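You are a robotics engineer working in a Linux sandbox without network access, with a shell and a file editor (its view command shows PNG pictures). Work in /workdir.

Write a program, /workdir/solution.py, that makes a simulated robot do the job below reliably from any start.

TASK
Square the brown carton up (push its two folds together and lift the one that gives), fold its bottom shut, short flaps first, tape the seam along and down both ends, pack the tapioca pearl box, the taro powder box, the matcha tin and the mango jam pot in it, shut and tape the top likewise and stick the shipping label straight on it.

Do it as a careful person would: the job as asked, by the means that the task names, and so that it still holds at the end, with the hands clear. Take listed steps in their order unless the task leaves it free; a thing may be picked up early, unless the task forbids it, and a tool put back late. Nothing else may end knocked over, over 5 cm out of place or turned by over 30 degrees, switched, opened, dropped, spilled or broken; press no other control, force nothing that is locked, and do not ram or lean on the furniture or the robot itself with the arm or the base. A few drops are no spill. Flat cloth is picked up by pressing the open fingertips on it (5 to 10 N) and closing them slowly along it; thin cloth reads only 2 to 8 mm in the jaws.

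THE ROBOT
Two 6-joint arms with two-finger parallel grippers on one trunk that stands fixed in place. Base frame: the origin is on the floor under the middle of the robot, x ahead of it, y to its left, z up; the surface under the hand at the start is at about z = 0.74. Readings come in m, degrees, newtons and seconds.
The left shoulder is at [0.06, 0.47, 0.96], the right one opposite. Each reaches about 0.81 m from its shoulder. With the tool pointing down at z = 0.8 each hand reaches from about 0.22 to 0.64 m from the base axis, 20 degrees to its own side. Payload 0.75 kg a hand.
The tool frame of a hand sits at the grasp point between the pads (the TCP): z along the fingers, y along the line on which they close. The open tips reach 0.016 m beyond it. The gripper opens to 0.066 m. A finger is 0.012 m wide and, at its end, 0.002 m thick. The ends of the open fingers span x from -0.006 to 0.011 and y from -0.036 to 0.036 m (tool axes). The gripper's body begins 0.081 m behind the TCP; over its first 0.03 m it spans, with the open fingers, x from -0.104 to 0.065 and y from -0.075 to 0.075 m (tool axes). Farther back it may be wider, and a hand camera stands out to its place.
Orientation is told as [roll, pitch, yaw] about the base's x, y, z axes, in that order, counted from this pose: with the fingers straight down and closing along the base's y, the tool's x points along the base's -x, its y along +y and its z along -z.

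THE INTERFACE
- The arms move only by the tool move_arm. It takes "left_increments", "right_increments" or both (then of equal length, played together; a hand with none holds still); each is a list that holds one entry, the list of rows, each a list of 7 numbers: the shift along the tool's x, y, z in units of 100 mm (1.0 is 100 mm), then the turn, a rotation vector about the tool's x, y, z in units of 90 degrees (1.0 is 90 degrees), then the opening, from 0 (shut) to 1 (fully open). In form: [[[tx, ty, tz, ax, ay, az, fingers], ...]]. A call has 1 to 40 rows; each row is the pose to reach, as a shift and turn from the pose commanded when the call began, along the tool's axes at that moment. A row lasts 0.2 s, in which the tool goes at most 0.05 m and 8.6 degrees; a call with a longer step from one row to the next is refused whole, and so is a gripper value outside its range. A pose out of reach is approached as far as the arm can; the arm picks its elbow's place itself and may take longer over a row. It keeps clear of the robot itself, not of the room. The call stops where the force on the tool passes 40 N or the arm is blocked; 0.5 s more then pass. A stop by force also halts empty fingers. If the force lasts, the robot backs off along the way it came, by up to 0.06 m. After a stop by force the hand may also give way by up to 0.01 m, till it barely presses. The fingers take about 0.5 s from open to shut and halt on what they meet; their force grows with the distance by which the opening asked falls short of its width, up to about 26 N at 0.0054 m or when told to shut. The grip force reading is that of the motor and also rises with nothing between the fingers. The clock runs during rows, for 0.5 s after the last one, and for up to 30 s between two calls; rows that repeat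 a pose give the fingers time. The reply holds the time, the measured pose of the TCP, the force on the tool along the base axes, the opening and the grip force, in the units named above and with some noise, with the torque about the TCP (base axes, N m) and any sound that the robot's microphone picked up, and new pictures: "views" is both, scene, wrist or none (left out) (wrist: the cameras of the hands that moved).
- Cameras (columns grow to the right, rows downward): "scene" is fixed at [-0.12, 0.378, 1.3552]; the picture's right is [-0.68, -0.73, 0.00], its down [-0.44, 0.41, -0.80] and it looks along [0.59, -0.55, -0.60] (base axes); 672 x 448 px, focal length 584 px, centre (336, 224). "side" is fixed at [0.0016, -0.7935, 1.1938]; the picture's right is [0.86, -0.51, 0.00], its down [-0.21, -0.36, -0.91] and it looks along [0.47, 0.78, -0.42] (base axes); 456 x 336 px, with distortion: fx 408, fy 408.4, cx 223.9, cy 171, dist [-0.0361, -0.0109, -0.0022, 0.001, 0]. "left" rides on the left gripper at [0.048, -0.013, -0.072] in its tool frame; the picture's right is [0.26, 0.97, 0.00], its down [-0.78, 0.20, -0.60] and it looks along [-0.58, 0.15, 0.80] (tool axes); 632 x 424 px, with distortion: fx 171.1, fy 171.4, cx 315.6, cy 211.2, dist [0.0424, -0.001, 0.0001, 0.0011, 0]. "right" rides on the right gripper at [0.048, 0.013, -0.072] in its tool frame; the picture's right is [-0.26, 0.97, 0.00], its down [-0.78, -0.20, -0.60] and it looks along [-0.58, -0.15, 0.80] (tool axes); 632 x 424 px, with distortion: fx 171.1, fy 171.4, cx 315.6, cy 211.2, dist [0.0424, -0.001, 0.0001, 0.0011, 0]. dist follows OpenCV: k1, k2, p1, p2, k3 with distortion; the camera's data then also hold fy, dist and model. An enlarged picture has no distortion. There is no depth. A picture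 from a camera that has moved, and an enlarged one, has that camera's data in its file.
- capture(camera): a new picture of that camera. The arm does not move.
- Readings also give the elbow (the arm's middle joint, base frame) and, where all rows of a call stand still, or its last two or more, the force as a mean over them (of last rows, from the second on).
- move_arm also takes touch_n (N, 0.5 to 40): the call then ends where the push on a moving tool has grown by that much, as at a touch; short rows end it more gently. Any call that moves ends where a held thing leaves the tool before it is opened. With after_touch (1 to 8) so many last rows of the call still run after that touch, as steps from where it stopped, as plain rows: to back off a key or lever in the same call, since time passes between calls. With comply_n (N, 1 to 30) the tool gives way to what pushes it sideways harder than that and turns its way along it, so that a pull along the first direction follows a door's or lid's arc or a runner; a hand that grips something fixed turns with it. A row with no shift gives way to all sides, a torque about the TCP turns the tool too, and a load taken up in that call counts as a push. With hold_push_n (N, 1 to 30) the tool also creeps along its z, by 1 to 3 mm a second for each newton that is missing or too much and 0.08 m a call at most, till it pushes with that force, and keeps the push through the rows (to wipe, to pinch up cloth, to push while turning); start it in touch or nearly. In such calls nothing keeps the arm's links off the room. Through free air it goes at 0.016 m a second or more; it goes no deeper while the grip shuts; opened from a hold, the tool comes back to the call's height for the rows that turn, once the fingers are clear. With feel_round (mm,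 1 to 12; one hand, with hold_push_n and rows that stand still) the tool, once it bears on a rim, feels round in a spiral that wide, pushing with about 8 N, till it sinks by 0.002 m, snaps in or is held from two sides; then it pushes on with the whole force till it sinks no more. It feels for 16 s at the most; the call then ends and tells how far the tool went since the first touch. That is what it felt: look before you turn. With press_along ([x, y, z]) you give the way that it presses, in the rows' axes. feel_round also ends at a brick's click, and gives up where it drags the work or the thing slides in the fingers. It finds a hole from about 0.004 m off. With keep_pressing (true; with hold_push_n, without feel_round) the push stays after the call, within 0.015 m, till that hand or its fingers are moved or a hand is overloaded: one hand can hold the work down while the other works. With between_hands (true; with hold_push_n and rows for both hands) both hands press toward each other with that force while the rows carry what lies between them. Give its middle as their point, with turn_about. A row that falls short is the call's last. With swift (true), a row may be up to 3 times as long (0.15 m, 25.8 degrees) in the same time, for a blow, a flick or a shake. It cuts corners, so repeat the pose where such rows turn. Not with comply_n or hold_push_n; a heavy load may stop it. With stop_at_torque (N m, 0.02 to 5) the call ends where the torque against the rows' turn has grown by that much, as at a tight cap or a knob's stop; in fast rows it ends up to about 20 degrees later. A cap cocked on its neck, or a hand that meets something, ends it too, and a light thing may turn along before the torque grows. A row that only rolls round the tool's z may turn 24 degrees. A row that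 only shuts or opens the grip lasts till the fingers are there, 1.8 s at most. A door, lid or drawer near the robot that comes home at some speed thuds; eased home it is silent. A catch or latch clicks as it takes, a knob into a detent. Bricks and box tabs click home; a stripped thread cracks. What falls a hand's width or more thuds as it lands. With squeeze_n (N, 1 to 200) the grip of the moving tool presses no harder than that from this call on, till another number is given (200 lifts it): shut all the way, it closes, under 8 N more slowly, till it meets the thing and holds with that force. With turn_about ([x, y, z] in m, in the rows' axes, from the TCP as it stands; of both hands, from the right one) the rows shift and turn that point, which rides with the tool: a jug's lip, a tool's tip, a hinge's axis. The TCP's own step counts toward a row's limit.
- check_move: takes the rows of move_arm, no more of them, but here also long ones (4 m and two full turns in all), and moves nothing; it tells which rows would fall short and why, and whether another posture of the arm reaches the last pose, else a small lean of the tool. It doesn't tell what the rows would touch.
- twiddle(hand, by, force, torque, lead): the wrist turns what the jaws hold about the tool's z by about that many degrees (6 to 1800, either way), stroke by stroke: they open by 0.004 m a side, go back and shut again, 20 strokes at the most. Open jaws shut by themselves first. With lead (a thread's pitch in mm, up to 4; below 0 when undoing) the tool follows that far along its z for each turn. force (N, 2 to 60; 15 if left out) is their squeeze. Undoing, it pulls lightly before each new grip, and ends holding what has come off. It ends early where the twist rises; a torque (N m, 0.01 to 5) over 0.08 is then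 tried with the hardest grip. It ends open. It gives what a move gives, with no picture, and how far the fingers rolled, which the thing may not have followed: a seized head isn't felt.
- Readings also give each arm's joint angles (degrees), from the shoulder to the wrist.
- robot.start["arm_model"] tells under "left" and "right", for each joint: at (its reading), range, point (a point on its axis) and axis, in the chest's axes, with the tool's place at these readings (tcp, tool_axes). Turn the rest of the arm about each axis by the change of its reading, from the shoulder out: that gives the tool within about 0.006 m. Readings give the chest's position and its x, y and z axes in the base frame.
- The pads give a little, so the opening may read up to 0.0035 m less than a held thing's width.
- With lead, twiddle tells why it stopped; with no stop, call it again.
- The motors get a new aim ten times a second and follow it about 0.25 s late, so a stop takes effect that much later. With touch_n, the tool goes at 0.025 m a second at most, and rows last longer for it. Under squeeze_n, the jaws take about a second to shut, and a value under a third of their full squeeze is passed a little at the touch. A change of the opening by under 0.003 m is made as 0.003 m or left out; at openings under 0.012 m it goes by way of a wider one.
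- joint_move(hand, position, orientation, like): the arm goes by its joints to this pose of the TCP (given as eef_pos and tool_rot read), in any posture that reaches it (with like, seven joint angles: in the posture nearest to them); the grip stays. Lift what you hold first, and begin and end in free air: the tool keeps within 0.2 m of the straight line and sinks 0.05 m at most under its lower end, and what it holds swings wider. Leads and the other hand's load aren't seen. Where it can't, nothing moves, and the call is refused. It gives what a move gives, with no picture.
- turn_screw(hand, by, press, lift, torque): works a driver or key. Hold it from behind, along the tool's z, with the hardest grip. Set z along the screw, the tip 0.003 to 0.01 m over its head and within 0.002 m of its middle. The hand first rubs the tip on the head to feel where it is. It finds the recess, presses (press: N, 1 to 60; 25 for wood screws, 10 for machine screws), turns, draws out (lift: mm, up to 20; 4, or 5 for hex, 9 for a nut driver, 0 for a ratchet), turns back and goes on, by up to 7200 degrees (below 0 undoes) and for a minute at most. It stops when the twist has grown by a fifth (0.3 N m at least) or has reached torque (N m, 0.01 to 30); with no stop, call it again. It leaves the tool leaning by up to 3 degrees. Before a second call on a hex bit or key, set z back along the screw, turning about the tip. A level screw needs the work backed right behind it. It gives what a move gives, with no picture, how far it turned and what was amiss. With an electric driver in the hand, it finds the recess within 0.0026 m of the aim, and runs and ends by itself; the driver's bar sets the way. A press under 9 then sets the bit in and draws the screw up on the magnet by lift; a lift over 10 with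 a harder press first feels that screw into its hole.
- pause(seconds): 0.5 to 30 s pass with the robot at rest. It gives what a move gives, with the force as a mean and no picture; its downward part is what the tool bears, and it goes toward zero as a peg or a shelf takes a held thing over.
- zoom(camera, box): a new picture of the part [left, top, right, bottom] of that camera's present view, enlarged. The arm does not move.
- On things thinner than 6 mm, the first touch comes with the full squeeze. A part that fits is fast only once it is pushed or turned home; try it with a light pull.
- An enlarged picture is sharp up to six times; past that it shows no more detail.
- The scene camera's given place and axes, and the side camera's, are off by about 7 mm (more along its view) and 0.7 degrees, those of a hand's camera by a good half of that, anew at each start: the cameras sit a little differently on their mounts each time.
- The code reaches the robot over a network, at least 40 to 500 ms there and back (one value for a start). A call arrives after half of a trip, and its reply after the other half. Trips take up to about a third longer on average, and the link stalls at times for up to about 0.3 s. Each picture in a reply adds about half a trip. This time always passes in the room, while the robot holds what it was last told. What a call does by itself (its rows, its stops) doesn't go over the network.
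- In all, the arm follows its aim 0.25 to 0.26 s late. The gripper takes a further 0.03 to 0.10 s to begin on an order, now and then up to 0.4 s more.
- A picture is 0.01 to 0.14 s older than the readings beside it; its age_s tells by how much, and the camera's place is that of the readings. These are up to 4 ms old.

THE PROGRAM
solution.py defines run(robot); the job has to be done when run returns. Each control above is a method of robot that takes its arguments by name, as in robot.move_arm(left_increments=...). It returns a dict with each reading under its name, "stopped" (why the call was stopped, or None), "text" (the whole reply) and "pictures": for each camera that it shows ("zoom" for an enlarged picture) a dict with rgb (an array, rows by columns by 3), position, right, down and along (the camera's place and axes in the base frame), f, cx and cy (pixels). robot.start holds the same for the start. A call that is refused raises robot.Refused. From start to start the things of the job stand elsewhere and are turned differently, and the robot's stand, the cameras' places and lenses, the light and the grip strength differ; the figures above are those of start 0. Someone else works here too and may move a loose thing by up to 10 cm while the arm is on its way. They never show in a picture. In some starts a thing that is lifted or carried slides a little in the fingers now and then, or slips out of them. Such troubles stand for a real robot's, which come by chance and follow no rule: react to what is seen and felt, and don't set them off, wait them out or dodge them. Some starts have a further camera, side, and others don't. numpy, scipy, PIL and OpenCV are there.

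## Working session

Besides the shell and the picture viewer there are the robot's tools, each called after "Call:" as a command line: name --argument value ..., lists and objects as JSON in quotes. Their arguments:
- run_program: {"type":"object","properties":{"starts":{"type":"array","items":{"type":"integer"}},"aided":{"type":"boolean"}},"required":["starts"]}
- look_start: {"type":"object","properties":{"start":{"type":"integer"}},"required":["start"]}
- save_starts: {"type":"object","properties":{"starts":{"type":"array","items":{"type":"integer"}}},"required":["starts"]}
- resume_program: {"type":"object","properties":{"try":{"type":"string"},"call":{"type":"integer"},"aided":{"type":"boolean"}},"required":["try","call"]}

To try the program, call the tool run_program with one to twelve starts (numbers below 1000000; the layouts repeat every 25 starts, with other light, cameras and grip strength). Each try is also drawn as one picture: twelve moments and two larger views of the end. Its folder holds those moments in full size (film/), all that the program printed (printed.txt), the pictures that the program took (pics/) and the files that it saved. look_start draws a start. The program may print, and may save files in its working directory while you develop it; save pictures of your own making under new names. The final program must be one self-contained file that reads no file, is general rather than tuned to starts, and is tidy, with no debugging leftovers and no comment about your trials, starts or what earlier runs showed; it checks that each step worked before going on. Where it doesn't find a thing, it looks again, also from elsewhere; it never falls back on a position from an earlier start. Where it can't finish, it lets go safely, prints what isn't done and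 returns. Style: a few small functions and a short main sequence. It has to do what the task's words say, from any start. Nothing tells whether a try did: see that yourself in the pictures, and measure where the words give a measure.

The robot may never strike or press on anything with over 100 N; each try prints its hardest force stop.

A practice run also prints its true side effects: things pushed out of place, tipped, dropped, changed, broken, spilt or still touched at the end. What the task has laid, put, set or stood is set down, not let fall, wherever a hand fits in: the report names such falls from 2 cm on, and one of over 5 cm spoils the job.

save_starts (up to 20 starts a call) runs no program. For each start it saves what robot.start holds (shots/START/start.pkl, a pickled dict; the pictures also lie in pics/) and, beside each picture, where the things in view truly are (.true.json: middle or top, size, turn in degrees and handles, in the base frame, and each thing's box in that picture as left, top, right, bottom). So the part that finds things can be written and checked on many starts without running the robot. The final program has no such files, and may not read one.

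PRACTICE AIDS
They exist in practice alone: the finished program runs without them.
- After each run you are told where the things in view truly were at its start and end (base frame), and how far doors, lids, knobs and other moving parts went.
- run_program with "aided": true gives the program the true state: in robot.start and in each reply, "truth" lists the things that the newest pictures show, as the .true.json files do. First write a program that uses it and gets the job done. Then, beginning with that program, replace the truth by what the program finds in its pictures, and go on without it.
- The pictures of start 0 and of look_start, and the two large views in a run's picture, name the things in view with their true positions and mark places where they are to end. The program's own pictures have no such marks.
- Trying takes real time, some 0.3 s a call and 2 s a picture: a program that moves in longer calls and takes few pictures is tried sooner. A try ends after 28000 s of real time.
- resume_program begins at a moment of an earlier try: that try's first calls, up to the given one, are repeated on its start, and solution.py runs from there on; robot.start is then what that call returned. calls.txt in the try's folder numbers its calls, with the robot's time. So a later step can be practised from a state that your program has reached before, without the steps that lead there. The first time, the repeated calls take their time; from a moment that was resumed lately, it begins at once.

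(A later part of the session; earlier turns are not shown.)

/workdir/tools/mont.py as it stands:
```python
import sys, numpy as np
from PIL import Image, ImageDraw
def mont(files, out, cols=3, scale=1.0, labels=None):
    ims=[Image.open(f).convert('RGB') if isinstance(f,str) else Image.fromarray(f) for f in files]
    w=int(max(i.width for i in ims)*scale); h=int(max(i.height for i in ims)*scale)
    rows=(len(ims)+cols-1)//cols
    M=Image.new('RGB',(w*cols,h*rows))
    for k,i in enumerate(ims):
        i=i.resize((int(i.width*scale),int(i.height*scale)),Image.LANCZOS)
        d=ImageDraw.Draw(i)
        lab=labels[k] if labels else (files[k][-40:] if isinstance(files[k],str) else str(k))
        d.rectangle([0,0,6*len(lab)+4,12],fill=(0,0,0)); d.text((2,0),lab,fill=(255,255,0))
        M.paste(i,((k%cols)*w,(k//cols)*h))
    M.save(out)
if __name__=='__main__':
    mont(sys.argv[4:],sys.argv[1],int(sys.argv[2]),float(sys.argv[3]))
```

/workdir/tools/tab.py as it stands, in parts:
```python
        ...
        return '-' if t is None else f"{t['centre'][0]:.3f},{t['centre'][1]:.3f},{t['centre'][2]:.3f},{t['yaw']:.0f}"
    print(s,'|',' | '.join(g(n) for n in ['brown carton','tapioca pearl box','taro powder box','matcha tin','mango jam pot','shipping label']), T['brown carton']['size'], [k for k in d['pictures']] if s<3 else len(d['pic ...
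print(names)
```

Call:
run_program --starts '[5]' --aided true

```text
start 5: the program ran to its end; ended at 1 s after 7 calls; force stops 0; side effects: none; picture: runs/003_start5/film.png
truly, at the start (base frame, m): brown carton middle [0.414, -0.086, 0.742], turned -77.0 degrees; tapioca pearl box middle [0.298, 0.167, 0.76], turned -92.0 degrees; brown carton inside top [0.371, -0.096, 0.828], turned -77.0 degrees; taro powder box middle [0.33, 0.341, 0.758], turned 78.0 degrees; matcha tin middle [0.393, 0.105, 0.76], turned 157.0 degrees; mango jam pot middle [0.487, 0.375, 0.76], turned 149.0 degrees; shipping label middle [0.547, 0.207, 0.815], turned -83.0 degrees; brown carton left bottom flap middle [0.318, -0.072, 0.749], turned to 0.0 degrees (shut 90.0, open 0.0); brown carton front bottom flap middle [0.323, -0.107, 0.742], turned to 0.0 degrees (shut 90.0, open 0.0); brown carton left wall middle [0.406, -0.052, 0.749], turned to 2.0 degrees (shut 90.0, open 0.0); label feeder middle [0.573, 0.21, 0.777], turned -83.0 degrees; brown carton back bottom flap middle [0.361, -0.273, 0.752], turned to 0.0 degrees (shut 90.0, open 0.0); brown carton left top flap middle [0.494, -0.031, 0.749], turned to 0.0 degrees (shut 90.0, open 0.0); brown carton front top flap middle [0.505, -0.065, 0.742], turned to 0.0 degrees (shut 90.0, open 0.0); brown carton back wall middle [0.452, -0.251, 0.752], turned to 178.0 degrees (shut 90.0, open 0.0); brown carton right bottom flap middle [0.372, -0.306, 0.745], turned to -0.0 degrees (shut 90.0, open 0.0)
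truly, at the end (base frame, m): brown carton middle [0.414, -0.086, 0.742], turned -77.0 degrees; tapioca pearl box middle [0.298, 0.167, 0.76], turned -92.0 degrees; brown carton inside top [0.371, -0.096, 0.828], turned -77.0 degrees; taro powder box middle [0.33, 0.341, 0.758], turned 78.0 degrees; matcha tin middle [0.393, 0.105, 0.76], turned 157.0 degrees; mango jam pot middle [0.487, 0.375, 0.76], turned 149.0 degrees; shipping label middle [0.547, 0.207, 0.815], turned -83.0 degrees; brown carton left bottom flap middle [0.318, -0.072, 0.749], turned to 0.0 degrees (shut 90.0, open 0.0); brown carton front bottom flap middle [0.323, -0.107, 0.742], turned to 0.0 degrees (shut 90.0, open 0.0); brown carton left wall middle [0.406, -0.052, 0.749], turned to 2.0 degrees (shut 90.0, open 0.0); label feeder middle [0.573, 0.21, 0.777], turned -83.0 degrees; brown carton back bottom flap middle [0.361, -0.273, 0.752], turned to 0.0 degrees (shut 90.0, open 0.0); brown carton left top flap middle [0.494, -0.031, 0.749], turned to 0.0 degrees (shut 90.0, open 0.0); brown carton front top flap middle [0.505, -0.065, 0.742], turned to 0.0 degrees (shut 90.0, open 0.0); brown carton back wall middle [0.452, -0.251, 0.752], turned to 178.0 degrees (shut 90.0, open 0.0); brown carton right bottom flap middle [0.372, -0.306, 0.745], turned to -0.0 degrees (shut 90.0, open 0.0)
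truly, parts that move: brown carton left bottom flap turns from 90 (shut) to 0 (open) degrees: 0 at the start, 0 to 0 on the way, 0 at the end; brown carton front bottom flap turns from 90 (shut) to 0 (open) degrees: 0 at the start, 0 to 0 on the way, 0 at the end; brown carton left wall turns from 90 (shut) to 0 (open) degrees: 2 at the start, 2 to 2 on the way, 2 at the end; brown carton back bottom flap turns from 90 (shut) to 0 (open) degrees: 0 at the start, 0 to 0 on the way, 0 at the end; brown carton left top flap turns from 90 (shut) to 0 (open) degrees: 0 at the start, 0 to 0 on the way, 0 at the end; brown carton front top flap turns from 90 (shut) to 0 (open) degrees: 0 at the start, 0 to 0 on the way, 0 at the end; brown carton back wall turns from 90 (shut) to 0 (open) degrees: 178 at the start, 178 to 178 on the way, 178 at the end; brown carton right bottom flap turns from 90 (shut) to 0 (open) degrees: -0 at the start, -0 to -0 on the way, -0 at the end
e': [0.228, 0.158], 'yaw': -77.0}
{'name': 'taro powder box', 'centre': [0.33, 0.341, 0.758], 'size': [0.085, 0.05, 0.036], 'yaw': 78.0, 'tilt': 0, 'foot_top_z': [0.74, 0.776]}
{'name': 'matcha tin', 'centre': [0.393, 0.105, 0.76], 'size': [0.054, 0.054, 0.041], 'yaw': 157.0, 'tilt': 0, 'foot_top_z': [0.74, 0.781]}
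{'name': 'mango jam pot', 'centre': [0.487, 0.375, 0.76], 'size': [0.054, 0.054, 0.041], 'yaw': 149.0, 'tilt': 0, 'foot_top_z': [0.74, 0.781]}
{'name': 'shipping label', 'centre': [0.547, 0.207, 0.815], 'size': [0.076, 0.114, 0.0], 'yaw': -83.0, 'tilt': 0, 'foot_top_z': [0.814, 0.816]}
{'name': 'brown carton left bottom flap', 'centre': [0.318, -0.072, 0.749], 'handles': [[0.291, -0.106, 0.75]], 'moves': 'turns', 'axis': [0.22, -0.97, 0.03], 'pivot': [0.361, -0.062, 0.749], 'now': 0.0, 'shut_open': [90.0, 0.0]}
{'name': 'brown carton front bottom flap', 'centre': [0.323, -0.107, 0.742], 'handles': [[0.28, -0.077, 0.742]], 'moves': 'turns', 'axis': [-0.22, 0.97, 0.0], 'pivot': [0.365, -0.097, 0.742], 'now': 0.0, 'shut_open': [90.0, 0.0]}
{'name': 'brown carton left wall', 'centre': [0.406, -0.052, 0.749], 'moves': 'turns', 'axis': [-0.97, -0.22, 0.0], 'pivot': [0.425, -0.135, 0.75], 'now': 2.0, 'shut_open': [90.0, 0.0]}
{'name': 'label feeder', 'centre': [0.573, 0.21, 0.777], 'size': [0.12, 0.118, 0.075], 'yaw': -83.0, 'tilt': 0, 'foot_top_z': [0.74, 0.815]}
{'name': 'brown carton back bottom flap', 'centre': [0.361, -0.273, 0.752], 'handles': [[0.336, -0.318, 0.752]], 'moves': 'turns', 'axis': [0.22, -0.97, 0.0], 'pivot': [0.403, -0.263, 0.752], 'now': 0.0, 'shut_open': [90.0, 0.0]}
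{'name': 'brown carton left top flap', 'centre': [0.494, -0.031, 0.749], 'handles': [[0.528, -0.024, 0.749]], 'moves': 'turns', 'axis': [-0.22, 0.97, -0.03], 'pivot': [0.452, -0.041, 0.749], 'now': 0.0, 'shut_open': [90.0, 0.0]}
{'name': 'brown carton front top flap', 'centre': [0.505, -0.065, 0.742], 'handles': [[0.539, -0.057, 0.742]], 'moves': 'turns', 'axis': [0.22, -0.97, 0.0], 'pivot': [0.463, -0.075, 0.742], 'now': 0.0, 'shut_open': [90.0, 0.0]}
{'name': 'brown carton back wall', 'centre': [0.452, -0.251, 0.752], 'moves': 'turns', 'axis': [-0.97, -0.22, 0.0], 'pivot': [0.479, -0.368, 0.75], 'now': 178.0, 'shut_open': [90.0, 0.0]}
{'name': 'brown carton right bottom flap', 'centre': [0.372, -0.306, 0.745], 'handles': [[0.332, -0.287, 0.744]], 'moves': 'turns', 'axis': [-0.22, 0.97, -0.03], 'pivot': [0.415, -0.296, 0.745], 'now': -0.0, 'shut_open': [90.0, 0.0]}
```

```bash
cd /workdir; ls -R runs | head -50; cat runs/003_start5/calls.txt; head -c 2500 runs/003_start5/printed.txt
```

```text
runs:
003_start5

runs/003_start5:
calls.txt
film
film.png
pics
printed.txt
solution.py

runs/003_start5/film:
00_0s.png
01_0s.png
02_0s.png
03_0s.png
04_0s.png
05_0s.png
06_1s.png
07_1s.png
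08_1s.png
09_1s.png
10_1s.png
11_1s.png

runs/003_start5/pics:
000_left.json
000_left.png
000_right.json
000_right.png
000_scene.json
000_scene.png
000_side.json
000_side.png
001_zoom.json
001_zoom.png
002_zoom.json
002_zoom.png
003_zoom.json
003_zoom.png
004_zoom.json
004_zoom.png
005_zoom.json
005_zoom.png
006_zoom.json
006_zoom.png
007_zoom.json
007_zoom.png
1 0.1 s zoom
2 0.2 s zoom
3 0.3 s zoom
4 0.5 s zoom
5 0.6 s zoom
6 0.7 s zoom
7 0.8 s zoom
1.24 times; it has an f, cx and cy of its own
['Refused', '__class__', '__delattr__', '__dict__', '__dir__', '__doc__', '__eq__', '__firstlineno__', '__format__', '__ge__', '__getattr__', '__getattribute__', '__getstate__', '__gt__', '__hash__', '__init__', '__init_subclass__', '__le__', '__lt__', '__module__', '__ne__', '__new__', '__reduce__', '__reduce_ex__', '__repr__', '__setattr__', '__sizeof__', '__static_attributes__', '__str__', '__subclasshook__', '__weakref__', '_answer', '_n', 'start']
{'name': 'brown carton', 'centre': [0.414, -0.086, 0.742], 'size': [0.24, 0.101, 0.004], 'yaw': -77.0, 'tilt': 0, 'foot_top_z': [0.74, 0.743]}
{'name': 'tapioca pearl box', 'centre': [0.298, 0.167, 0.76], 'size': [0.095, 0.052, 0.04], 'yaw': -92.0, 'tilt': 0, 'foot_top_z': [0.74, 0.78]}
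{'name': 'brown carton inside', 'top': [0.371, -0.096, 0.828], 'size': [0.228, 0.158], 'yaw': -77.0}
{'name': 'taro powder box', 'centre': [0.33, 0.341, 0.758], 'size': [0.085, 0.05, 0.036], 'yaw': 78.0, 'tilt': 0, 'foot_top_z': [0.74, 0.776]}
{'name': 'matcha tin', 'centre': [0.393, 0.105, 0.76], 'size': [0.054, 0.054, 0.041], 'yaw': 157.0, 'tilt': 0, 'foot_top_z': [0.74, 0.781]}
{'name': 'mango jam pot', 'centre': [0.487, 0.375, 0.76], 'size': [0.054, 0.054, 0.041], 'yaw': 149.0, 'tilt': 0, 'foot_top_z': [0.74, 0.781]}
{'name': 'shipping label', 'centre': [0.547, 0.207, 0.815], 'size': [0.076, 0.114, 0.0], 'yaw': -83.0, 'tilt': 0, 'foot_top_z': [0.814, 0.816]}
{'name': 'brown carton left bottom flap', 'centre': [0.318, -0.072, 0.749], 'handles': [[0.291, -0.106, 0.75]], 'moves': 'turns', 'axis': [0.22, -0.97, 0.03], 'pivot': [0.361, -0.062, 0.749], 'now': 0.0, 'shut_open': [90.0, 0.0]}
{'name': 'brown carton front bottom flap', 'centre': [0.323, -0.107, 0.742], 'handles': [[0.28, -0.077, 0.742]], 'moves': 'turns', 'axis': [-0.22, 0.97, 0.0], 'pivot': [0.365, -0.097, 0.742], 'now': 0.0, 'shut_open': [90.0, 0.0]}
{'name': 'brown carton left wall', 'centre': [0.406, -0.052, 0.749], 'moves': 'turns', 'axis': [-0.97, -0.22, 0.0], 'pivot': [0.425, -0.135, 0.75], 'now': 2.0, 'shut_open': [90.0, 0.0]}
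{'name': 'label feeder', 'centre': [0.573, 0.21, 0.777], 'size': [0.12, 0.118, 0.075], 'yaw': -83.0, 'tilt': 0, 'foot_top_z': [0.74, 0.815]}
{'name': 'brown carton back bottom flap', 'centre': [0.361, -0.273, 0.752], 'handles': [[0.336, -0.318, 0.752]], 'moves': 'turns', 'axis': [0.22, -0.97, 0.0], 'pivot': [0.403, -0.263, 0.752], 'now': 0.0, 'shut_open': [90.0, 0.0]}
{'name': 'brown carto
```

```bash
cd /workdir; python3 tools/mont.py tmp/m1.png 3 1 runs/003_start5/pics/00[2-7]_zoom.png; python3 -c "
from PIL import Image; print(Image.open('runs/003_start5/pics/002_zoom.png').size, Image.open('runs/003_start5/film.png').size, Image.open('runs/003_start5/film/00_0s.png').size)"
```

```text
(672, 448) (1280, 1000) (640, 400)
```

View /workdir/tmp/m1.png

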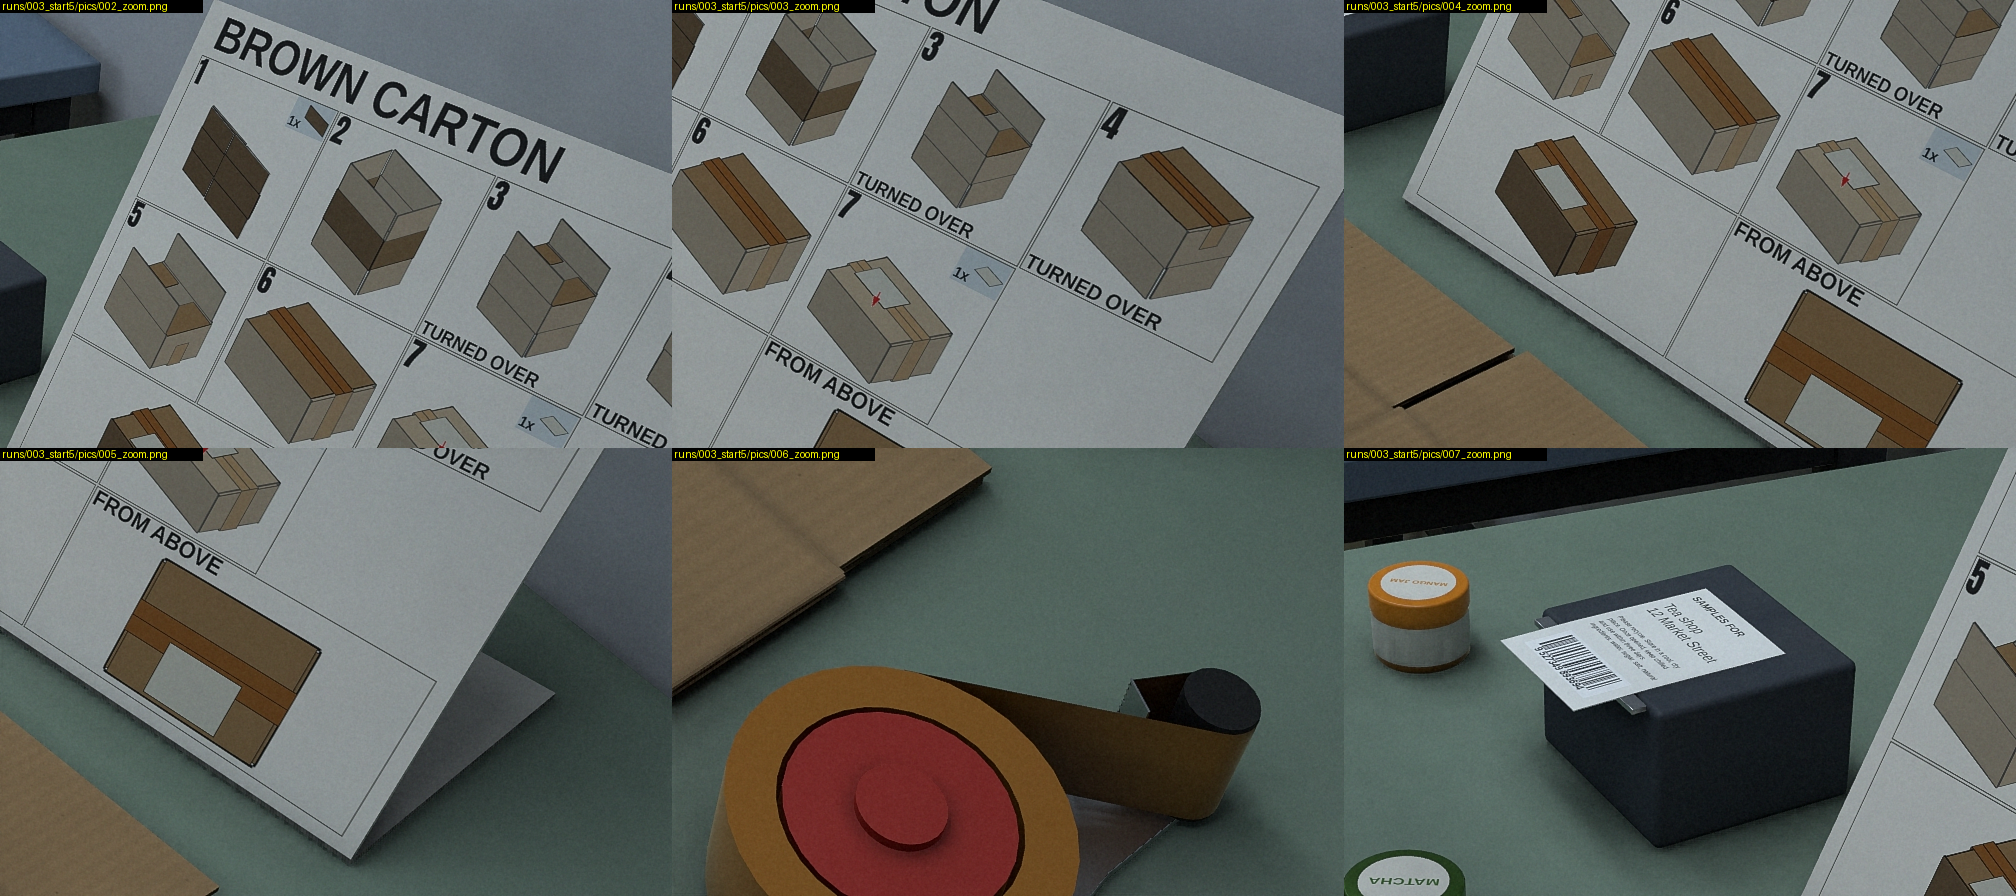

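View /workdir/runs/003_start5/film.png

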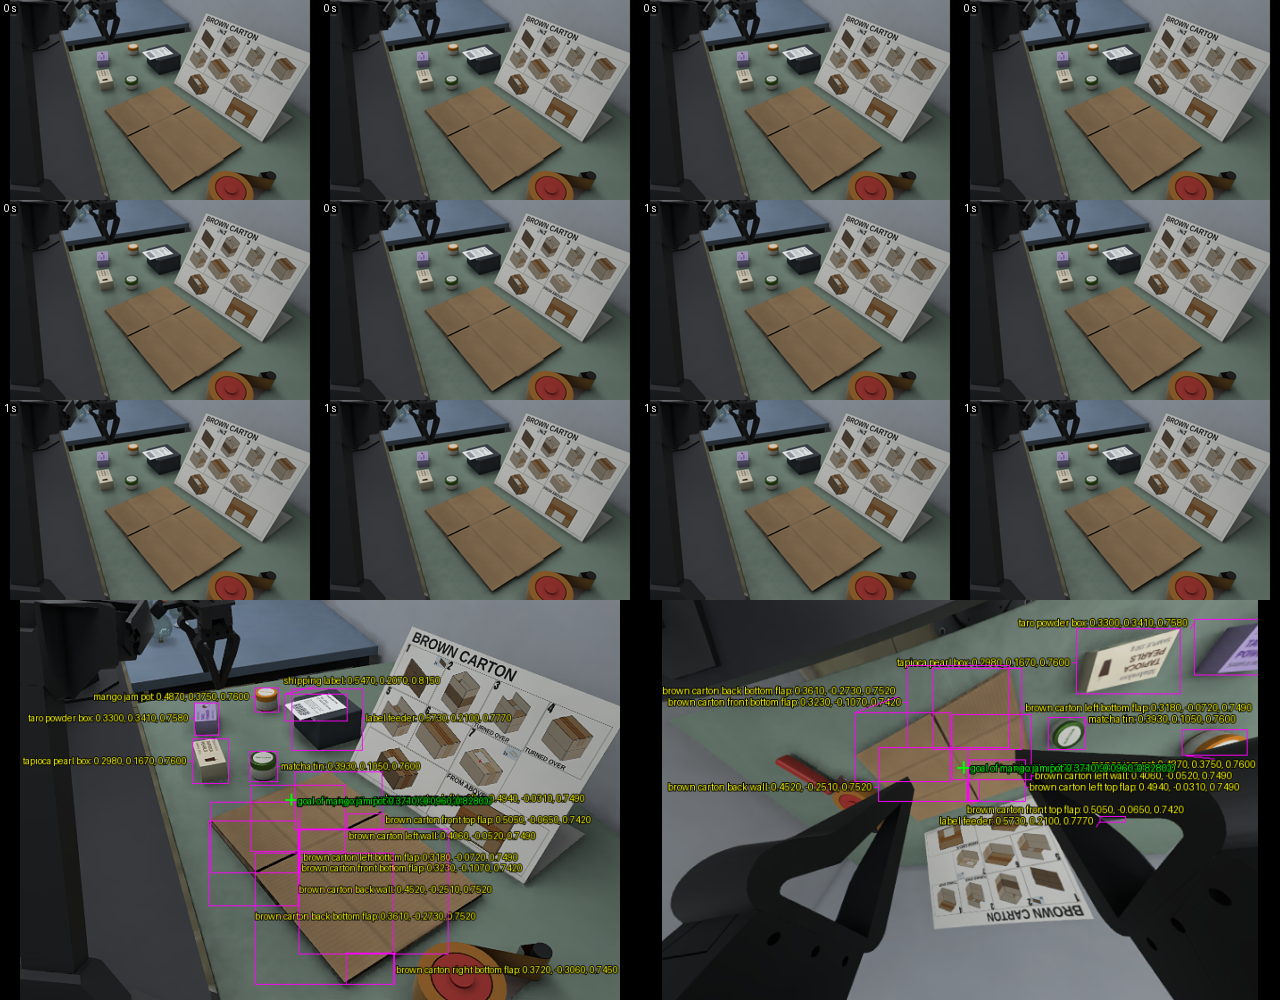

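```bash
cd /workdir; cat > solution.py <<'EOF'
import numpy as np
import cv2
def run(robot):
    for cam in ('scene','side'):
        p=robot.start['pictures'][cam]
        hsv=cv2.cvtColor(p['rgb'],cv2.COLOR_RGB2HSV).astype(int)
        m=((hsv[...,0]<5)|(hsv[...,0]>172))&(hsv[...,1]>140)&(hsv[...,2]>70)
        ys,xs=np.nonzero(m)
        if len(xs)<50: continue
        cx,cy=np.median(xs),np.median(ys)
        H,W=m.shape
        w=110
        l=int(np.clip(cx-w,0,W-2*w)); t=int(np.clip(cy-w*2/3,0,H-w*4/3))
        robot.zoom(camera=cam,box=[l,t,l+2*w,int(t+w*4/3)])
EOF
```

```text
(no output)
```

Call:
run_program --starts '[0,7,8]'

```text
start 0: the program ran to its end; ended at 0 s after 2 calls; force stops 0; side effects: none; picture: runs/004_start0/film.png
truly, at the start (base frame, m): brown carton middle [0.405, -0.149, 0.742], turned -87.0 degrees; tapioca pearl box middle [0.348, 0.185, 0.76], turned 176.0 degrees; brown carton inside top [0.361, -0.152, 0.828], turned -87.0 degrees; taro powder box middle [0.477, 0.175, 0.758], turned 81.0 degrees; matcha tin middle [0.469, 0.061, 0.76], turned -174.0 degrees; mango jam pot middle [0.37, 0.072, 0.76], turned -117.0 degrees; shipping label middle [0.625, 0.129, 0.815], turned -71.0 degrees; brown carton left wall middle [0.403, -0.114, 0.749], turned to 2.0 degrees (shut 90.0, open 0.0); brown carton front bottom flap middle [0.312, -0.155, 0.742], turned to 0.0 degrees (shut 90.0, open 0.0); brown carton left bottom flap middle [0.313, -0.119, 0.749], turned to 0.0 degrees (shut 90.0, open 0.0); brown carton back wall middle [0.415, -0.319, 0.752], turned to 178.0 degrees (shut 90.0, open 0.0); brown carton back bottom flap middle [0.322, -0.324, 0.752], turned to 0.0 degrees (shut 90.0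, open 0.0); brown carton left top flap middle [0.493, -0.109, 0.749], turned to 0.0 degrees (shut 90.0, open 0.0); brown carton front top flap middle [0.499, -0.144, 0.742], turned to 0.0 degrees (shut 90.0, open 0.0); brown carton right wall middle [0.417, -0.354, 0.745], turned to 2.0 degrees (shut 90.0, open 0.0); brown carton right bottom flap middle [0.327, -0.359, 0.745], turned to -0.0 degrees (shut 90.0, open 0.0)
truly, at the end (base frame, m): brown carton middle [0.405, -0.149, 0.742], turned -87.0 degrees; tapioca pearl box middle [0.348, 0.185, 0.76], turned 176.0 degrees; brown carton inside top [0.361, -0.152, 0.828], turned -87.0 degrees; taro powder box middle [0.477, 0.175, 0.758], turned 81.0 degrees; matcha tin middle [0.469, 0.061, 0.76], turned -174.0 degrees; mango jam pot middle [0.37, 0.072, 0.76], turned -117.0 degrees; shipping label middle [0.625, 0.129, 0.815], turned -71.0 degrees; brown carton left wall middle [0.403, -0.114, 0.749], turned to 2.0 degrees (shut 90.0, open 0.0); brown carton front bottom flap middle [0.312, -0.155, 0.742], turned to 0.0 degrees (shut 90.0, open 0.0); brown carton left bottom flap middle [0.313, -0.119, 0.749], turned to 0.0 degrees (shut 90.0, open 0.0); brown carton back wall middle [0.415, -0.319, 0.752], turned to 178.0 degrees (shut 90.0, open 0.0); brown carton back bottom flap middle [0.322, -0.324, 0.752], turned to 0.0 degrees (shut 90.0, open 0.0); brown carton left top flap middle [0.493, -0.109, 0.749], turned to 0.0 degrees (shut 90.0, open 0.0); brown carton front top flap middle [0.499, -0.144, 0.742], turned to 0.0 degrees (shut 90.0, open 0.0); brown carton right wall middle [0.417, -0.354, 0.745], turned to 2.0 degrees (shut 90.0, open 0.0); brown carton right bottom flap middle [0.327,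 -0.359, 0.745], turned to -0.0 degrees (shut 90.0, open 0.0)
truly, parts that move: brown carton left wall turns from 90 (shut) to 0 (open) degrees: 2 at the start, 2 to 2 on the way, 2 at the end; brown carton front bottom flap turns from 90 (shut) to 0 (open) degrees: 0 at the start, 0 to 0 on the way, 0 at the end; brown carton left bottom flap turns from 90 (shut) to 0 (open) degrees: 0 at the start, 0 to 0 on the way, 0 at the end; brown carton back wall turns from 90 (shut) to 0 (open) degrees: 178 at the start, 178 to 178 on the way, 178 at the end; brown carton back bottom flap turns from 90 (shut) to 0 (open) degrees: 0 at the start, 0 to 0 on the way, 0 at the end; brown carton left top flap turns from 90 (shut) to 0 (open) degrees: 0 at the start, 0 to 0 on the way, 0 at the end; brown carton front top flap turns from 90 (shut) to 0 (open) degrees: 0 at the start, 0 to 0 on the way, 0 at the end; brown carton right wall turns from 90 (shut) to 0 (open) degrees: 2 at the start, 2 to 2 on the way, 2 at the end

start 7: the program ran to its end; ended at 0 s after 2 calls; force stops 0; side effects: none; picture: runs/004_start7/film.png
truly, at the start (base frame, m): brown carton middle [0.391, -0.183, 0.742], turned -71.0 degrees; tapioca pearl box middle [0.312, 0.067, 0.76], turned 28.0 degrees; brown carton inside top [0.349, -0.198, 0.828], turned -71.0 degrees; taro powder box middle [0.413, 0.025, 0.758], turned -99.0 degrees; matcha tin middle [0.345, 0.171, 0.76], turned -125.0 degrees; mango jam pot middle [0.454, 0.136, 0.76], turned 55.0 degrees; shipping label middle [0.603, 0.041, 0.815], turned -109.0 degrees; brown carton left wall middle [0.379, -0.15, 0.749], turned to 2.0 degrees (shut 90.0, open 0.0); brown carton left bottom flap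 middle [0.294, -0.18, 0.749], turned to 0.0 degrees (shut 90.0, open 0.0); brown carton front bottom flap middle [0.302, -0.214, 0.742], turned to 0.0 degrees (shut 90.0, open 0.0); brown carton left top flap middle [0.464, -0.12, 0.749], turned to 0.0 degrees (shut 90.0, open 0.0); brown carton front top flap middle [0.479, -0.152, 0.742], turned to 0.0 degrees (shut 90.0, open 0.0); brown carton back wall middle [0.447, -0.343, 0.752], turned to 178.0 degrees (shut 90.0, open 0.0); brown carton back bottom flap middle [0.359, -0.374, 0.752], turned to 0.0 degrees (shut 90.0, open 0.0); brown carton back top flap middle [0.536, -0.312, 0.752], turned to 0.0 degrees (shut 90.0, open 0.0); brown carton right wall middle [0.459, -0.377, 0.745], turned to 2.0 degrees (shut 90.0, open 0.0)
truly, at the end (base frame, m): brown carton middle [0.391, -0.183, 0.742], turned -71.0 degrees; tapioca pearl box middle [0.312, 0.067, 0.76], turned 28.0 degrees; brown carton inside top [0.349, -0.198, 0.828], turned -71.0 degrees; taro powder box middle [0.413, 0.025, 0.758], turned -99.0 degrees; matcha tin middle [0.345, 0.171, 0.76], turned -125.0 degrees; mango jam pot middle [0.454, 0.136, 0.76], turned 55.0 degrees; shipping label middle [0.603, 0.041, 0.815], turned -109.0 degrees; brown carton left wall middle [0.379, -0.15, 0.749], turned to 2.0 degrees (shut 90.0, open 0.0); brown carton left bottom flap middle [0.294, -0.18, 0.749], turned to 0.0 degrees (shut 90.0, open 0.0); brown carton front bottom flap middle [0.302, -0.214, 0.742], turned to 0.0 degrees (shut 90.0, open 0.0); brown carton left top flap middle [0.464, -0.12, 0.749], turned to 0.0 degrees (shut 90.0, open 0.0); brown carton front top flap middle [0.479, -0.152, 0.742], turned to 0.0 degrees (shut 90.0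, open 0.0); brown carton back wall middle [0.447, -0.343, 0.752], turned to 178.0 degrees (shut 90.0, open 0.0); brown carton back bottom flap middle [0.359, -0.374, 0.752], turned to 0.0 degrees (shut 90.0, open 0.0); brown carton back top flap middle [0.536, -0.312, 0.752], turned to 0.0 degrees (shut 90.0, open 0.0); brown carton right wall middle [0.459, -0.377, 0.745], turned to 2.0 degrees (shut 90.0, open 0.0)
truly, parts that move: brown carton left wall turns from 90 (shut) to 0 (open) degrees: 2 at the start, 2 to 2 on the way, 2 at the end; brown carton left bottom flap turns from 90 (shut) to 0 (open) degrees: 0 at the start, 0 to 0 on the way, 0 at the end; brown carton front bottom flap turns from 90 (shut) to 0 (open) degrees: 0 at the start, 0 to 0 on the way, 0 at the end; brown carton left top flap turns from 90 (shut) to 0 (open) degrees: 0 at the start, 0 to 0 on the way, 0 at the end; brown carton front top flap turns from 90 (shut) to 0 (open) degrees: 0 at the start, 0 to 0 on the way, 0 at the end; brown carton back wall turns from 90 (shut) to 0 (open) degrees: 178 at the start, 178 to 178 on the way, 178 at the end; brown carton back bottom flap turns from 90 (shut) to 0 (open) degrees: 0 at the start, 0 to 0 on the way, 0 at the end; brown carton back top flap turns from 90 (shut) to 0 (open) degrees: 0 at the start, 0 to 0 on the way, 0 at the end

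start 8: the program ran to its end; ended at 0 s after 2 calls; force stops 0; side effects: none; picture: runs/004_start8/film.png
truly, at the start (base frame, m): brown carton middle [0.518, -0.234, 0.742], turned -94.0 degrees; tapioca pearl box middle [0.445, 0.026, 0.76], turned 144.0 degrees; brown carton inside top [0.474, -0.231, 0.828], turned -94.0 degrees; taro powder box middle [0.309, 0.053, 0.758], turned -179.0 degrees; matcha tin middle [0.618, -0.057, 0.76], turned -35.0 degrees; mango jam pot middle [0.396, 0.203, 0.76], turned -12.0 degrees; shipping label middle [0.601, 0.072, 0.815], turned -69.0 degrees; brown carton left bottom flap middle [0.431, -0.193, 0.749], turned to 0.0 degrees (shut 90.0, open 0.0); brown carton front bottom flap middle [0.425, -0.227, 0.742], turned to 0.0 degrees (shut 90.0, open 0.0); label feeder middle [0.625, 0.082, 0.777], turned -69.0 degrees; brown carton back bottom flap middle [0.412, -0.397, 0.752], turned to 0.0 degrees (shut 90.0, open 0.0); brown carton left wall middle [0.521, -0.199, 0.749], turned to 2.0 degrees (shut 90.0, open 0.0); brown carton back wall middle [0.505, -0.404, 0.752], turned to 178.0 degrees (shut 90.0, open 0.0); brown carton left top flap middle [0.611, -0.206, 0.749], turned to 0.0 degrees (shut 90.0, open 0.0); brown carton front top flap middle [0.612, -0.242, 0.742], turned to 0.0 degrees (shut 90.0, open 0.0); brown carton back top flap middle [0.599, -0.411, 0.752], turned to 0.0 degrees (shut 90.0, open 0.0)
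truly, at the end (base frame, m): brown carton middle [0.518, -0.234, 0.742], turned -94.0 degrees; tapioca pearl box middle [0.445, 0.026, 0.76], turned 144.0 degrees; brown carton inside top [0.474, -0.231, 0.828], turned -94.0 degrees; taro powder box middle [0.309, 0.053, 0.758], turned -179.0 degrees; matcha tin middle [0.618, -0.057, 0.76], turned -35.0 degrees; mango jam pot middle [0.396, 0.203, 0.76], turned -12.0 degrees; shipping label middle [0.601, 0.072, 0.815], turned -69.0 degrees; brown carton left bottom flap middle [0.431, -0.193, 0.749], turned to 0.0 degrees (shut 90.0, open 0.0); brown carton front bottom flap middle [0.425, -0.227, 0.742], turned to 0.0 degrees (shut 90.0, open 0.0); label feeder middle [0.625, 0.082, 0.777], turned -69.0 degrees; brown carton back bottom flap middle [0.412, -0.397, 0.752], turned to 0.0 degrees (shut 90.0, open 0.0); brown carton left wall middle [0.521, -0.199, 0.749], turned to 2.0 degrees (shut 90.0, open 0.0); brown carton back wall middle [0.505, -0.404, 0.752], turned to 178.0 degrees (shut 90.0, open 0.0); brown carton left top flap middle [0.611, -0.206, 0.749], turned to 0.0 degrees (shut 90.0, open 0.0); brown carton front top flap middle [0.612, -0.242, 0.742], turned to 0.0 degrees (shut 90.0, open 0.0); brown carton back top flap middle [0.599, -0.411, 0.752], turned to 0.0 degrees (shut 90.0, open 0.0)
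truly, parts that move: brown carton left bottom flap turns from 90 (shut) to 0 (open) degrees: 0 at the start, 0 to 0 on the way, 0 at the end; brown carton front bottom flap turns from 90 (shut) to 0 (open) degrees: 0 at the start, 0 to 0 on the way, 0 at the end; brown carton back bottom flap turns from 90 (shut) to 0 (open) degrees: 0 at the start, 0 to 0 on the way, 0 at the end; brown carton left wall turns from 90 (shut) to 0 (open) degrees: 2 at the start, 2 to 2 on the way, 2 at the end; brown carton back wall turns from 90 (shut) to 0 (open) degrees: 178 at the start, 178 to 178 on the way, 178 at the end; brown carton left top flap turns from 90 (shut) to 0 (open) degrees: 0 at the start, 0 to 0 on the way, 0 at the end; brown carton front top flap turns from 90 (shut) to 0 (open) degrees: 0 at the start, 0 to 0 on the way, 0 at the end; brown carton back top flap turns from 90 (shut) to 0 (open) degrees: 0 at the start, 0 to 0 on the way, 0 at the end
```

```bash
cd /workdir; python3 tools/mont.py tmp/m1.png 3 1 runs/004_start*/pics/00[1-2]_zoom.png
```

```text
(no output)
```

View /workdir/tmp/m1.png

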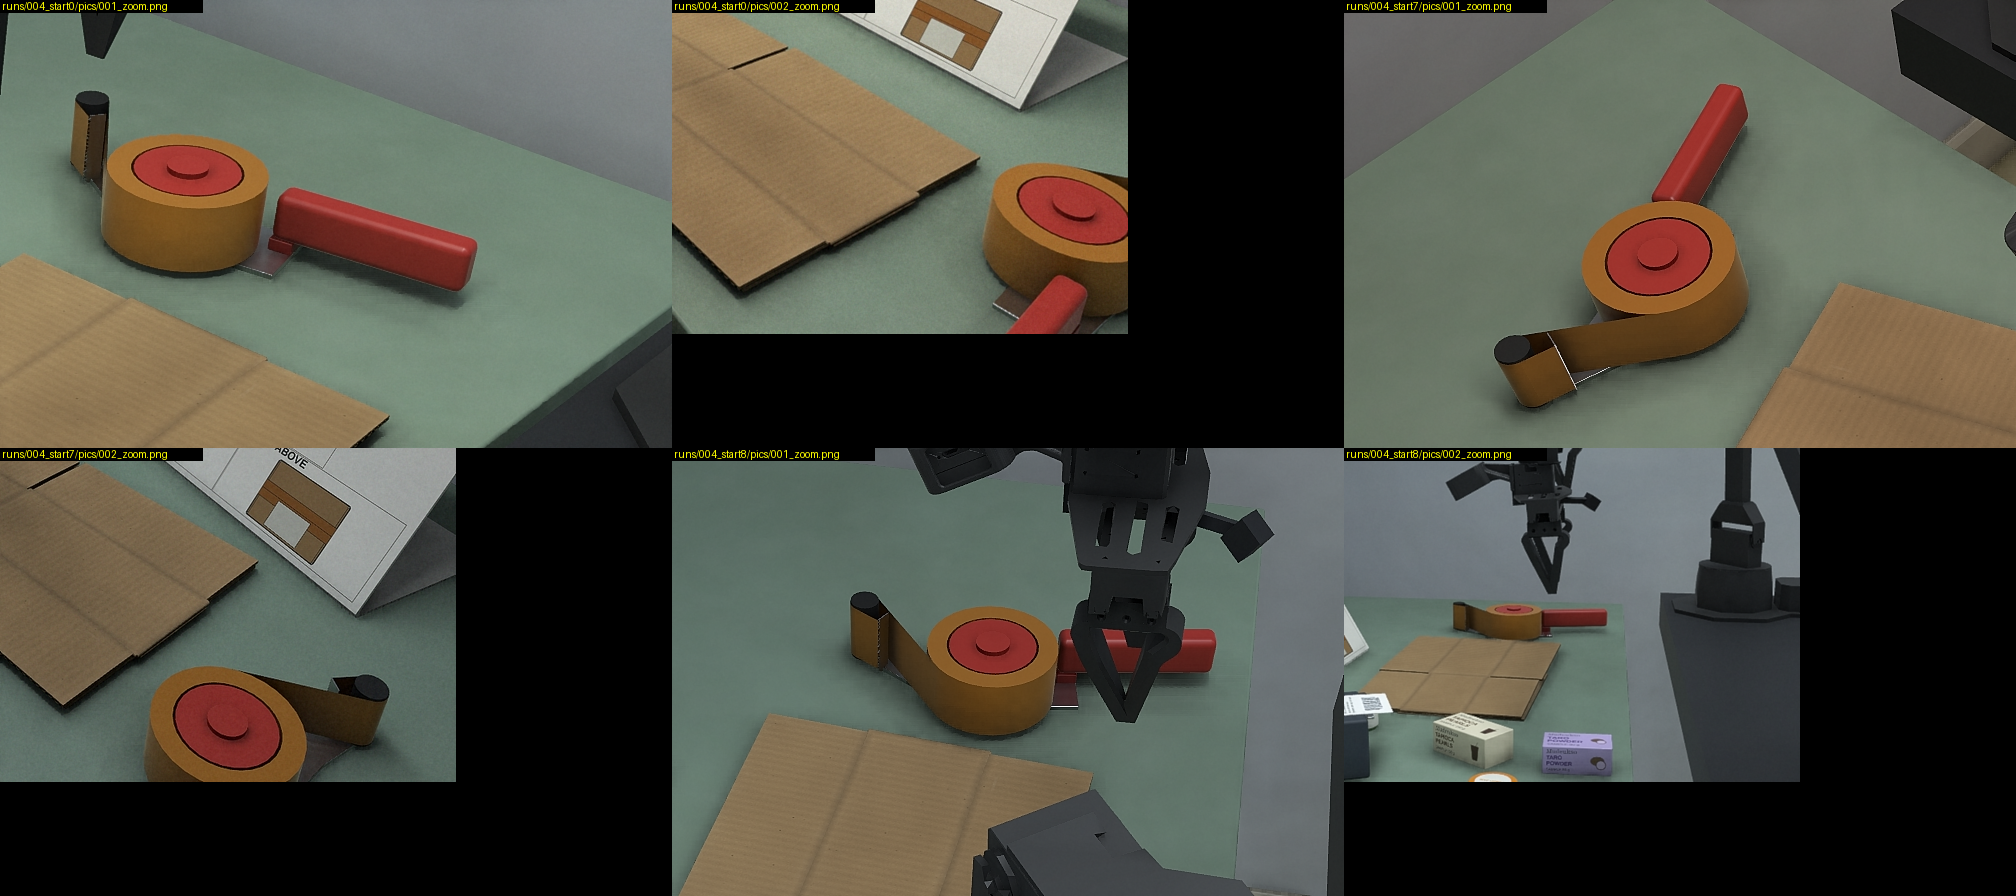

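```bash
cd /workdir
cat > lib0.py <<'EOF'
import numpy as np, cv2, pickle, json
from scipy.spatial.transform import Rotation as Rot
np.set_printoptions(precision=4, suppress=True, linewidth=200)
R0=np.diag([-1.,1,-1]); X,Y,Z=np.eye(3); TAB=0.74
def A(*v): return np.array(v,float)
def unit(v): v=np.array(v,float); return v/np.linalg.norm(v)
def rot(axis,deg): return Rot.from_rotvec(unit(axis)*np.radians(deg)).as_matrix()
def from_rpy(r): return Rot.from_euler('xyz',r,degrees=True).as_matrix()@R0
def to_rpy(R): return Rot.from_matrix(R@R0).as_euler('xyz',degrees=True)
def rv(R): return Rot.from_matrix(R).as_rotvec()
def frame(z,y=None,x=None):
    z=unit(z)
    if y is not None:
        y=unit(y-z*np.dot(y,z)); return np.column_stack([np.cross(y,z),y,z])
    x=unit(x-z*np.dot(x,z)); return np.column_stack([x,np.cross(z,x),z])
LOG=[]
class Bot:
    def __init__(s,robot,state=None):
        s.r=robot; s.last=robot.start; s.truth={}
        s.note(robot.start)
        s.cmd={h:[s.pos(h),s.ori(h),min(1,s.last[h+'_width']/0.066)] for h in('left','right')}
        if state: s.cmd={h:[np.array(v[0]),np.array(v[1]),v[2]] for h,v in state.items()}
        s.n=0
    def note(s,r):
        if 'left_eef_pos' in r: s.last=r
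        for t in r.get('truth') or []: s.truth[t['name'].replace('brown carton ','')]=t
    def pos(s,h): return np.array(s.last[h+'_eef_pos'])
    def ori(s,h): return from_rpy(s.last[h+'_tool_rot'])
    def force(s,h): return np.array(s.last[h+'_wrist_force'])
    def call(s,name,**k):
        r=getattr(s.r,name)(**k); s.n+=1; s.note(r)
        LOG.append(dict(n=s.n,name=name,args=k,reply={a:b for a,b in r.items() if a!='pictures'},cmd={h:[np.array(v[0]),np.array(v[1]),v[2]] for h,v in s.cmd.items()}))
        return r
    def save(s): pickle.dump(LOG,open('log.pkl','wb'))
    def show(s,h,tag=''):
        p,R,g=s.cmd[h]
        print(f"[{s.n}] {tag} {h} pos",s.pos(h),'err mm',np.round((s.pos(h)-p)*1e3,1),'rot',np.round(np.degrees(rv(s.ori(h)@R.T)),1),'F',s.force(h),'w',s.last[h+'_width'],'q',s.last[h+'_joint angles'],s.last['stopped'] or '')
    def jm(s,h,p,R,like=None):
        k=dict(hand=h,position=[float(v) for v in p],orientation=[float(v) for v in to_rpy(R)])
        if like is not None: k['like']=list(like)
        old=s.cmd[h][:2]; s.cmd[h][:2]=np.array(p,float),R
        try: return s.call('joint_move',**k)
        except s.r.Refused: s.cmd[h][:2]=old; raise
    def go(s,left=None,right=None,v=0.03,w=7.,views=None,**k):
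        "each: list of (p,R,g) waypoints (None = keep); both lists equal length"
        W={h:x for h,x in(('left',left),('right',right)) if x}
        cur={h:list(s.cmd[h]) for h in W}; rows={h:[] for h in W}
        for i in range(len(next(iter(W.values())))):
            nxt={h:[cur[h][j] if W[h][i][j] is None else W[h][i][j] for j in range(3)] for h in W}
            n=max(1,*[int(np.ceil(max(np.linalg.norm(nxt[h][0]-cur[h][0])/v,np.degrees(np.linalg.norm(rv(nxt[h][1]@cur[h][1].T)))/w)-1e-6)) for h in W])
            for h in W:
                (p0,Ra,g0),(p1,Rb,g1)=cur[h],nxt[h]; d=rv(Rb@Ra.T)
                for t in np.arange(1,n+1)/n: rows[h].append([p0+(p1-p0)*t,Rot.from_rotvec(d*t).as_matrix()@Ra,g1])
            cur=nxt
        N=len(next(iter(rows.values())))
        for a in range(0,N,40):
            kw=dict(k)
            for h in W:
                p0,Ra,_=s.cmd[h]
                kw[h+'_increments']=[[[*map(float,Ra.T@(p-p0)*10),*map(float,rv(Ra.T@R)/(np.pi/2)),float(g)] for p,R,g in rows[h][a:a+40]]]
                s.cmd[h]=list(rows[h][a:a+40][-1])
            if views and a+40>=N: kw['views']=views
            r=s.call('move_arm',**kw)
            if r['stopped']:
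                print('STOP',r['stopped'])
                for h in W: s.cmd[h][:2]=s.pos(h),s.ori(h)
                break
        return r
    def pic(s,cam,box=None):
        r=s.call('capture',camera=cam) if box is None else s.call('zoom',camera=cam,box=[int(v) for v in box])
        return r['pictures'][cam if box is None else 'zoom']
    def angles(s):
        return {k:t['now'] for k,t in s.truth.items() if 'now' in t}
def project(cam,P):
    d=np.atleast_2d(P)-cam['position']; z=d@cam['along']
    x,y=d@cam['right']/z,d@cam['down']/z
    if 'dist' in cam:
        k1,k2,p1,p2,k3=cam['dist']; r2=x*x+y*y; f=1+k1*r2+k2*r2**2+k3*r2**3
        x,y=x*f+2*p1*x*y+p2*(r2+2*x*x),y*f+p1*(r2+2*y*y)+2*p2*x*y
    return np.column_stack([cam['f']*x+cam['cx'],cam.get('fy',cam['f'])*y+cam['cy']])
def zoom_at(b,cam,pic,P,half):
    H,W=pic['rgb'].shape[:2]; u,v=project(pic,P)[0]; hv=half*H/W
    l=np.clip(u-half,0,W-2*half); t=np.clip(v-hv,0,H-2*hv)
    return b.pic(cam,[l,t,l+2*half,t+2*hv])
EOF
cat > tools/mk.sh <<'EOF'
#!/bin/bash
cd /workdir; cat lib0.py "$@" > solution.py; python3 -m py_compile solution.py
EOF
chmod +x tools/mk.sh
cat > tools/view.py <<'EOF'
import json, numpy as np, cv2, sys
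sys.path.insert(0,'/workdir')
from lib0 import *
def load(f):
    c=json.load(open(f.replace('.png','.json')))
    for k in('position','right','down','along'): c[k]=np.array(c[k])
    c['rgb']=cv2.imread(f)[...,::-1].copy(); return c
def top(cam,z,x0,x1,y0,y1,res=0.001,grid=0.05):
    xs=np.arange(x1,x0,-res); ys=np.arange(y1,y0,-res)
    G=np.stack([*np.meshgrid(xs,ys,indexing='ij'),np.full((len(xs),len(ys)),z)],-1)
    uv=project(cam,G.reshape(-1,3)).reshape(len(xs),len(ys),2).astype(np.float32)
    im=cv2.remap(cam['rgb'],uv[...,0],uv[...,1],cv2.INTER_CUBIC)
    if grid:
        for x in np.arange(np.ceil(x0/grid)*grid,x1,grid):
            r=int(round((x1-x)/res)); im[r:r+1,::4]=255; cv2.putText(im,f'{x:.2f}',(0,r),0,0.35,(255,255,0))
        for y in np.arange(np.ceil(y0/grid)*grid,y1,grid):
            c=int(round((y1-y)/res)); im[::4,c:c+1]=255; cv2.putText(im,f'{y:.2f}',(c,im.shape[0]-3),0,0.35,(255,255,0))
    return im
EOF
python3 - <<'EOF'
import sys; sys.path.insert(0,'tools')
from view import *
from mont import mont
ims=[top(load(f'shots/{s}/pics/000_{c}.png'),0.745,0.1,0.95,-0.85,0.55,0.002,0.1) for s,c in[(7,'scene'),(2,'scene'),(3,'scene'),(8,'scene'),(9,'scene'),(9,'side')]]
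mont(ims,'tmp/m1.png',2)
EOF
```

```text
(no output)
```

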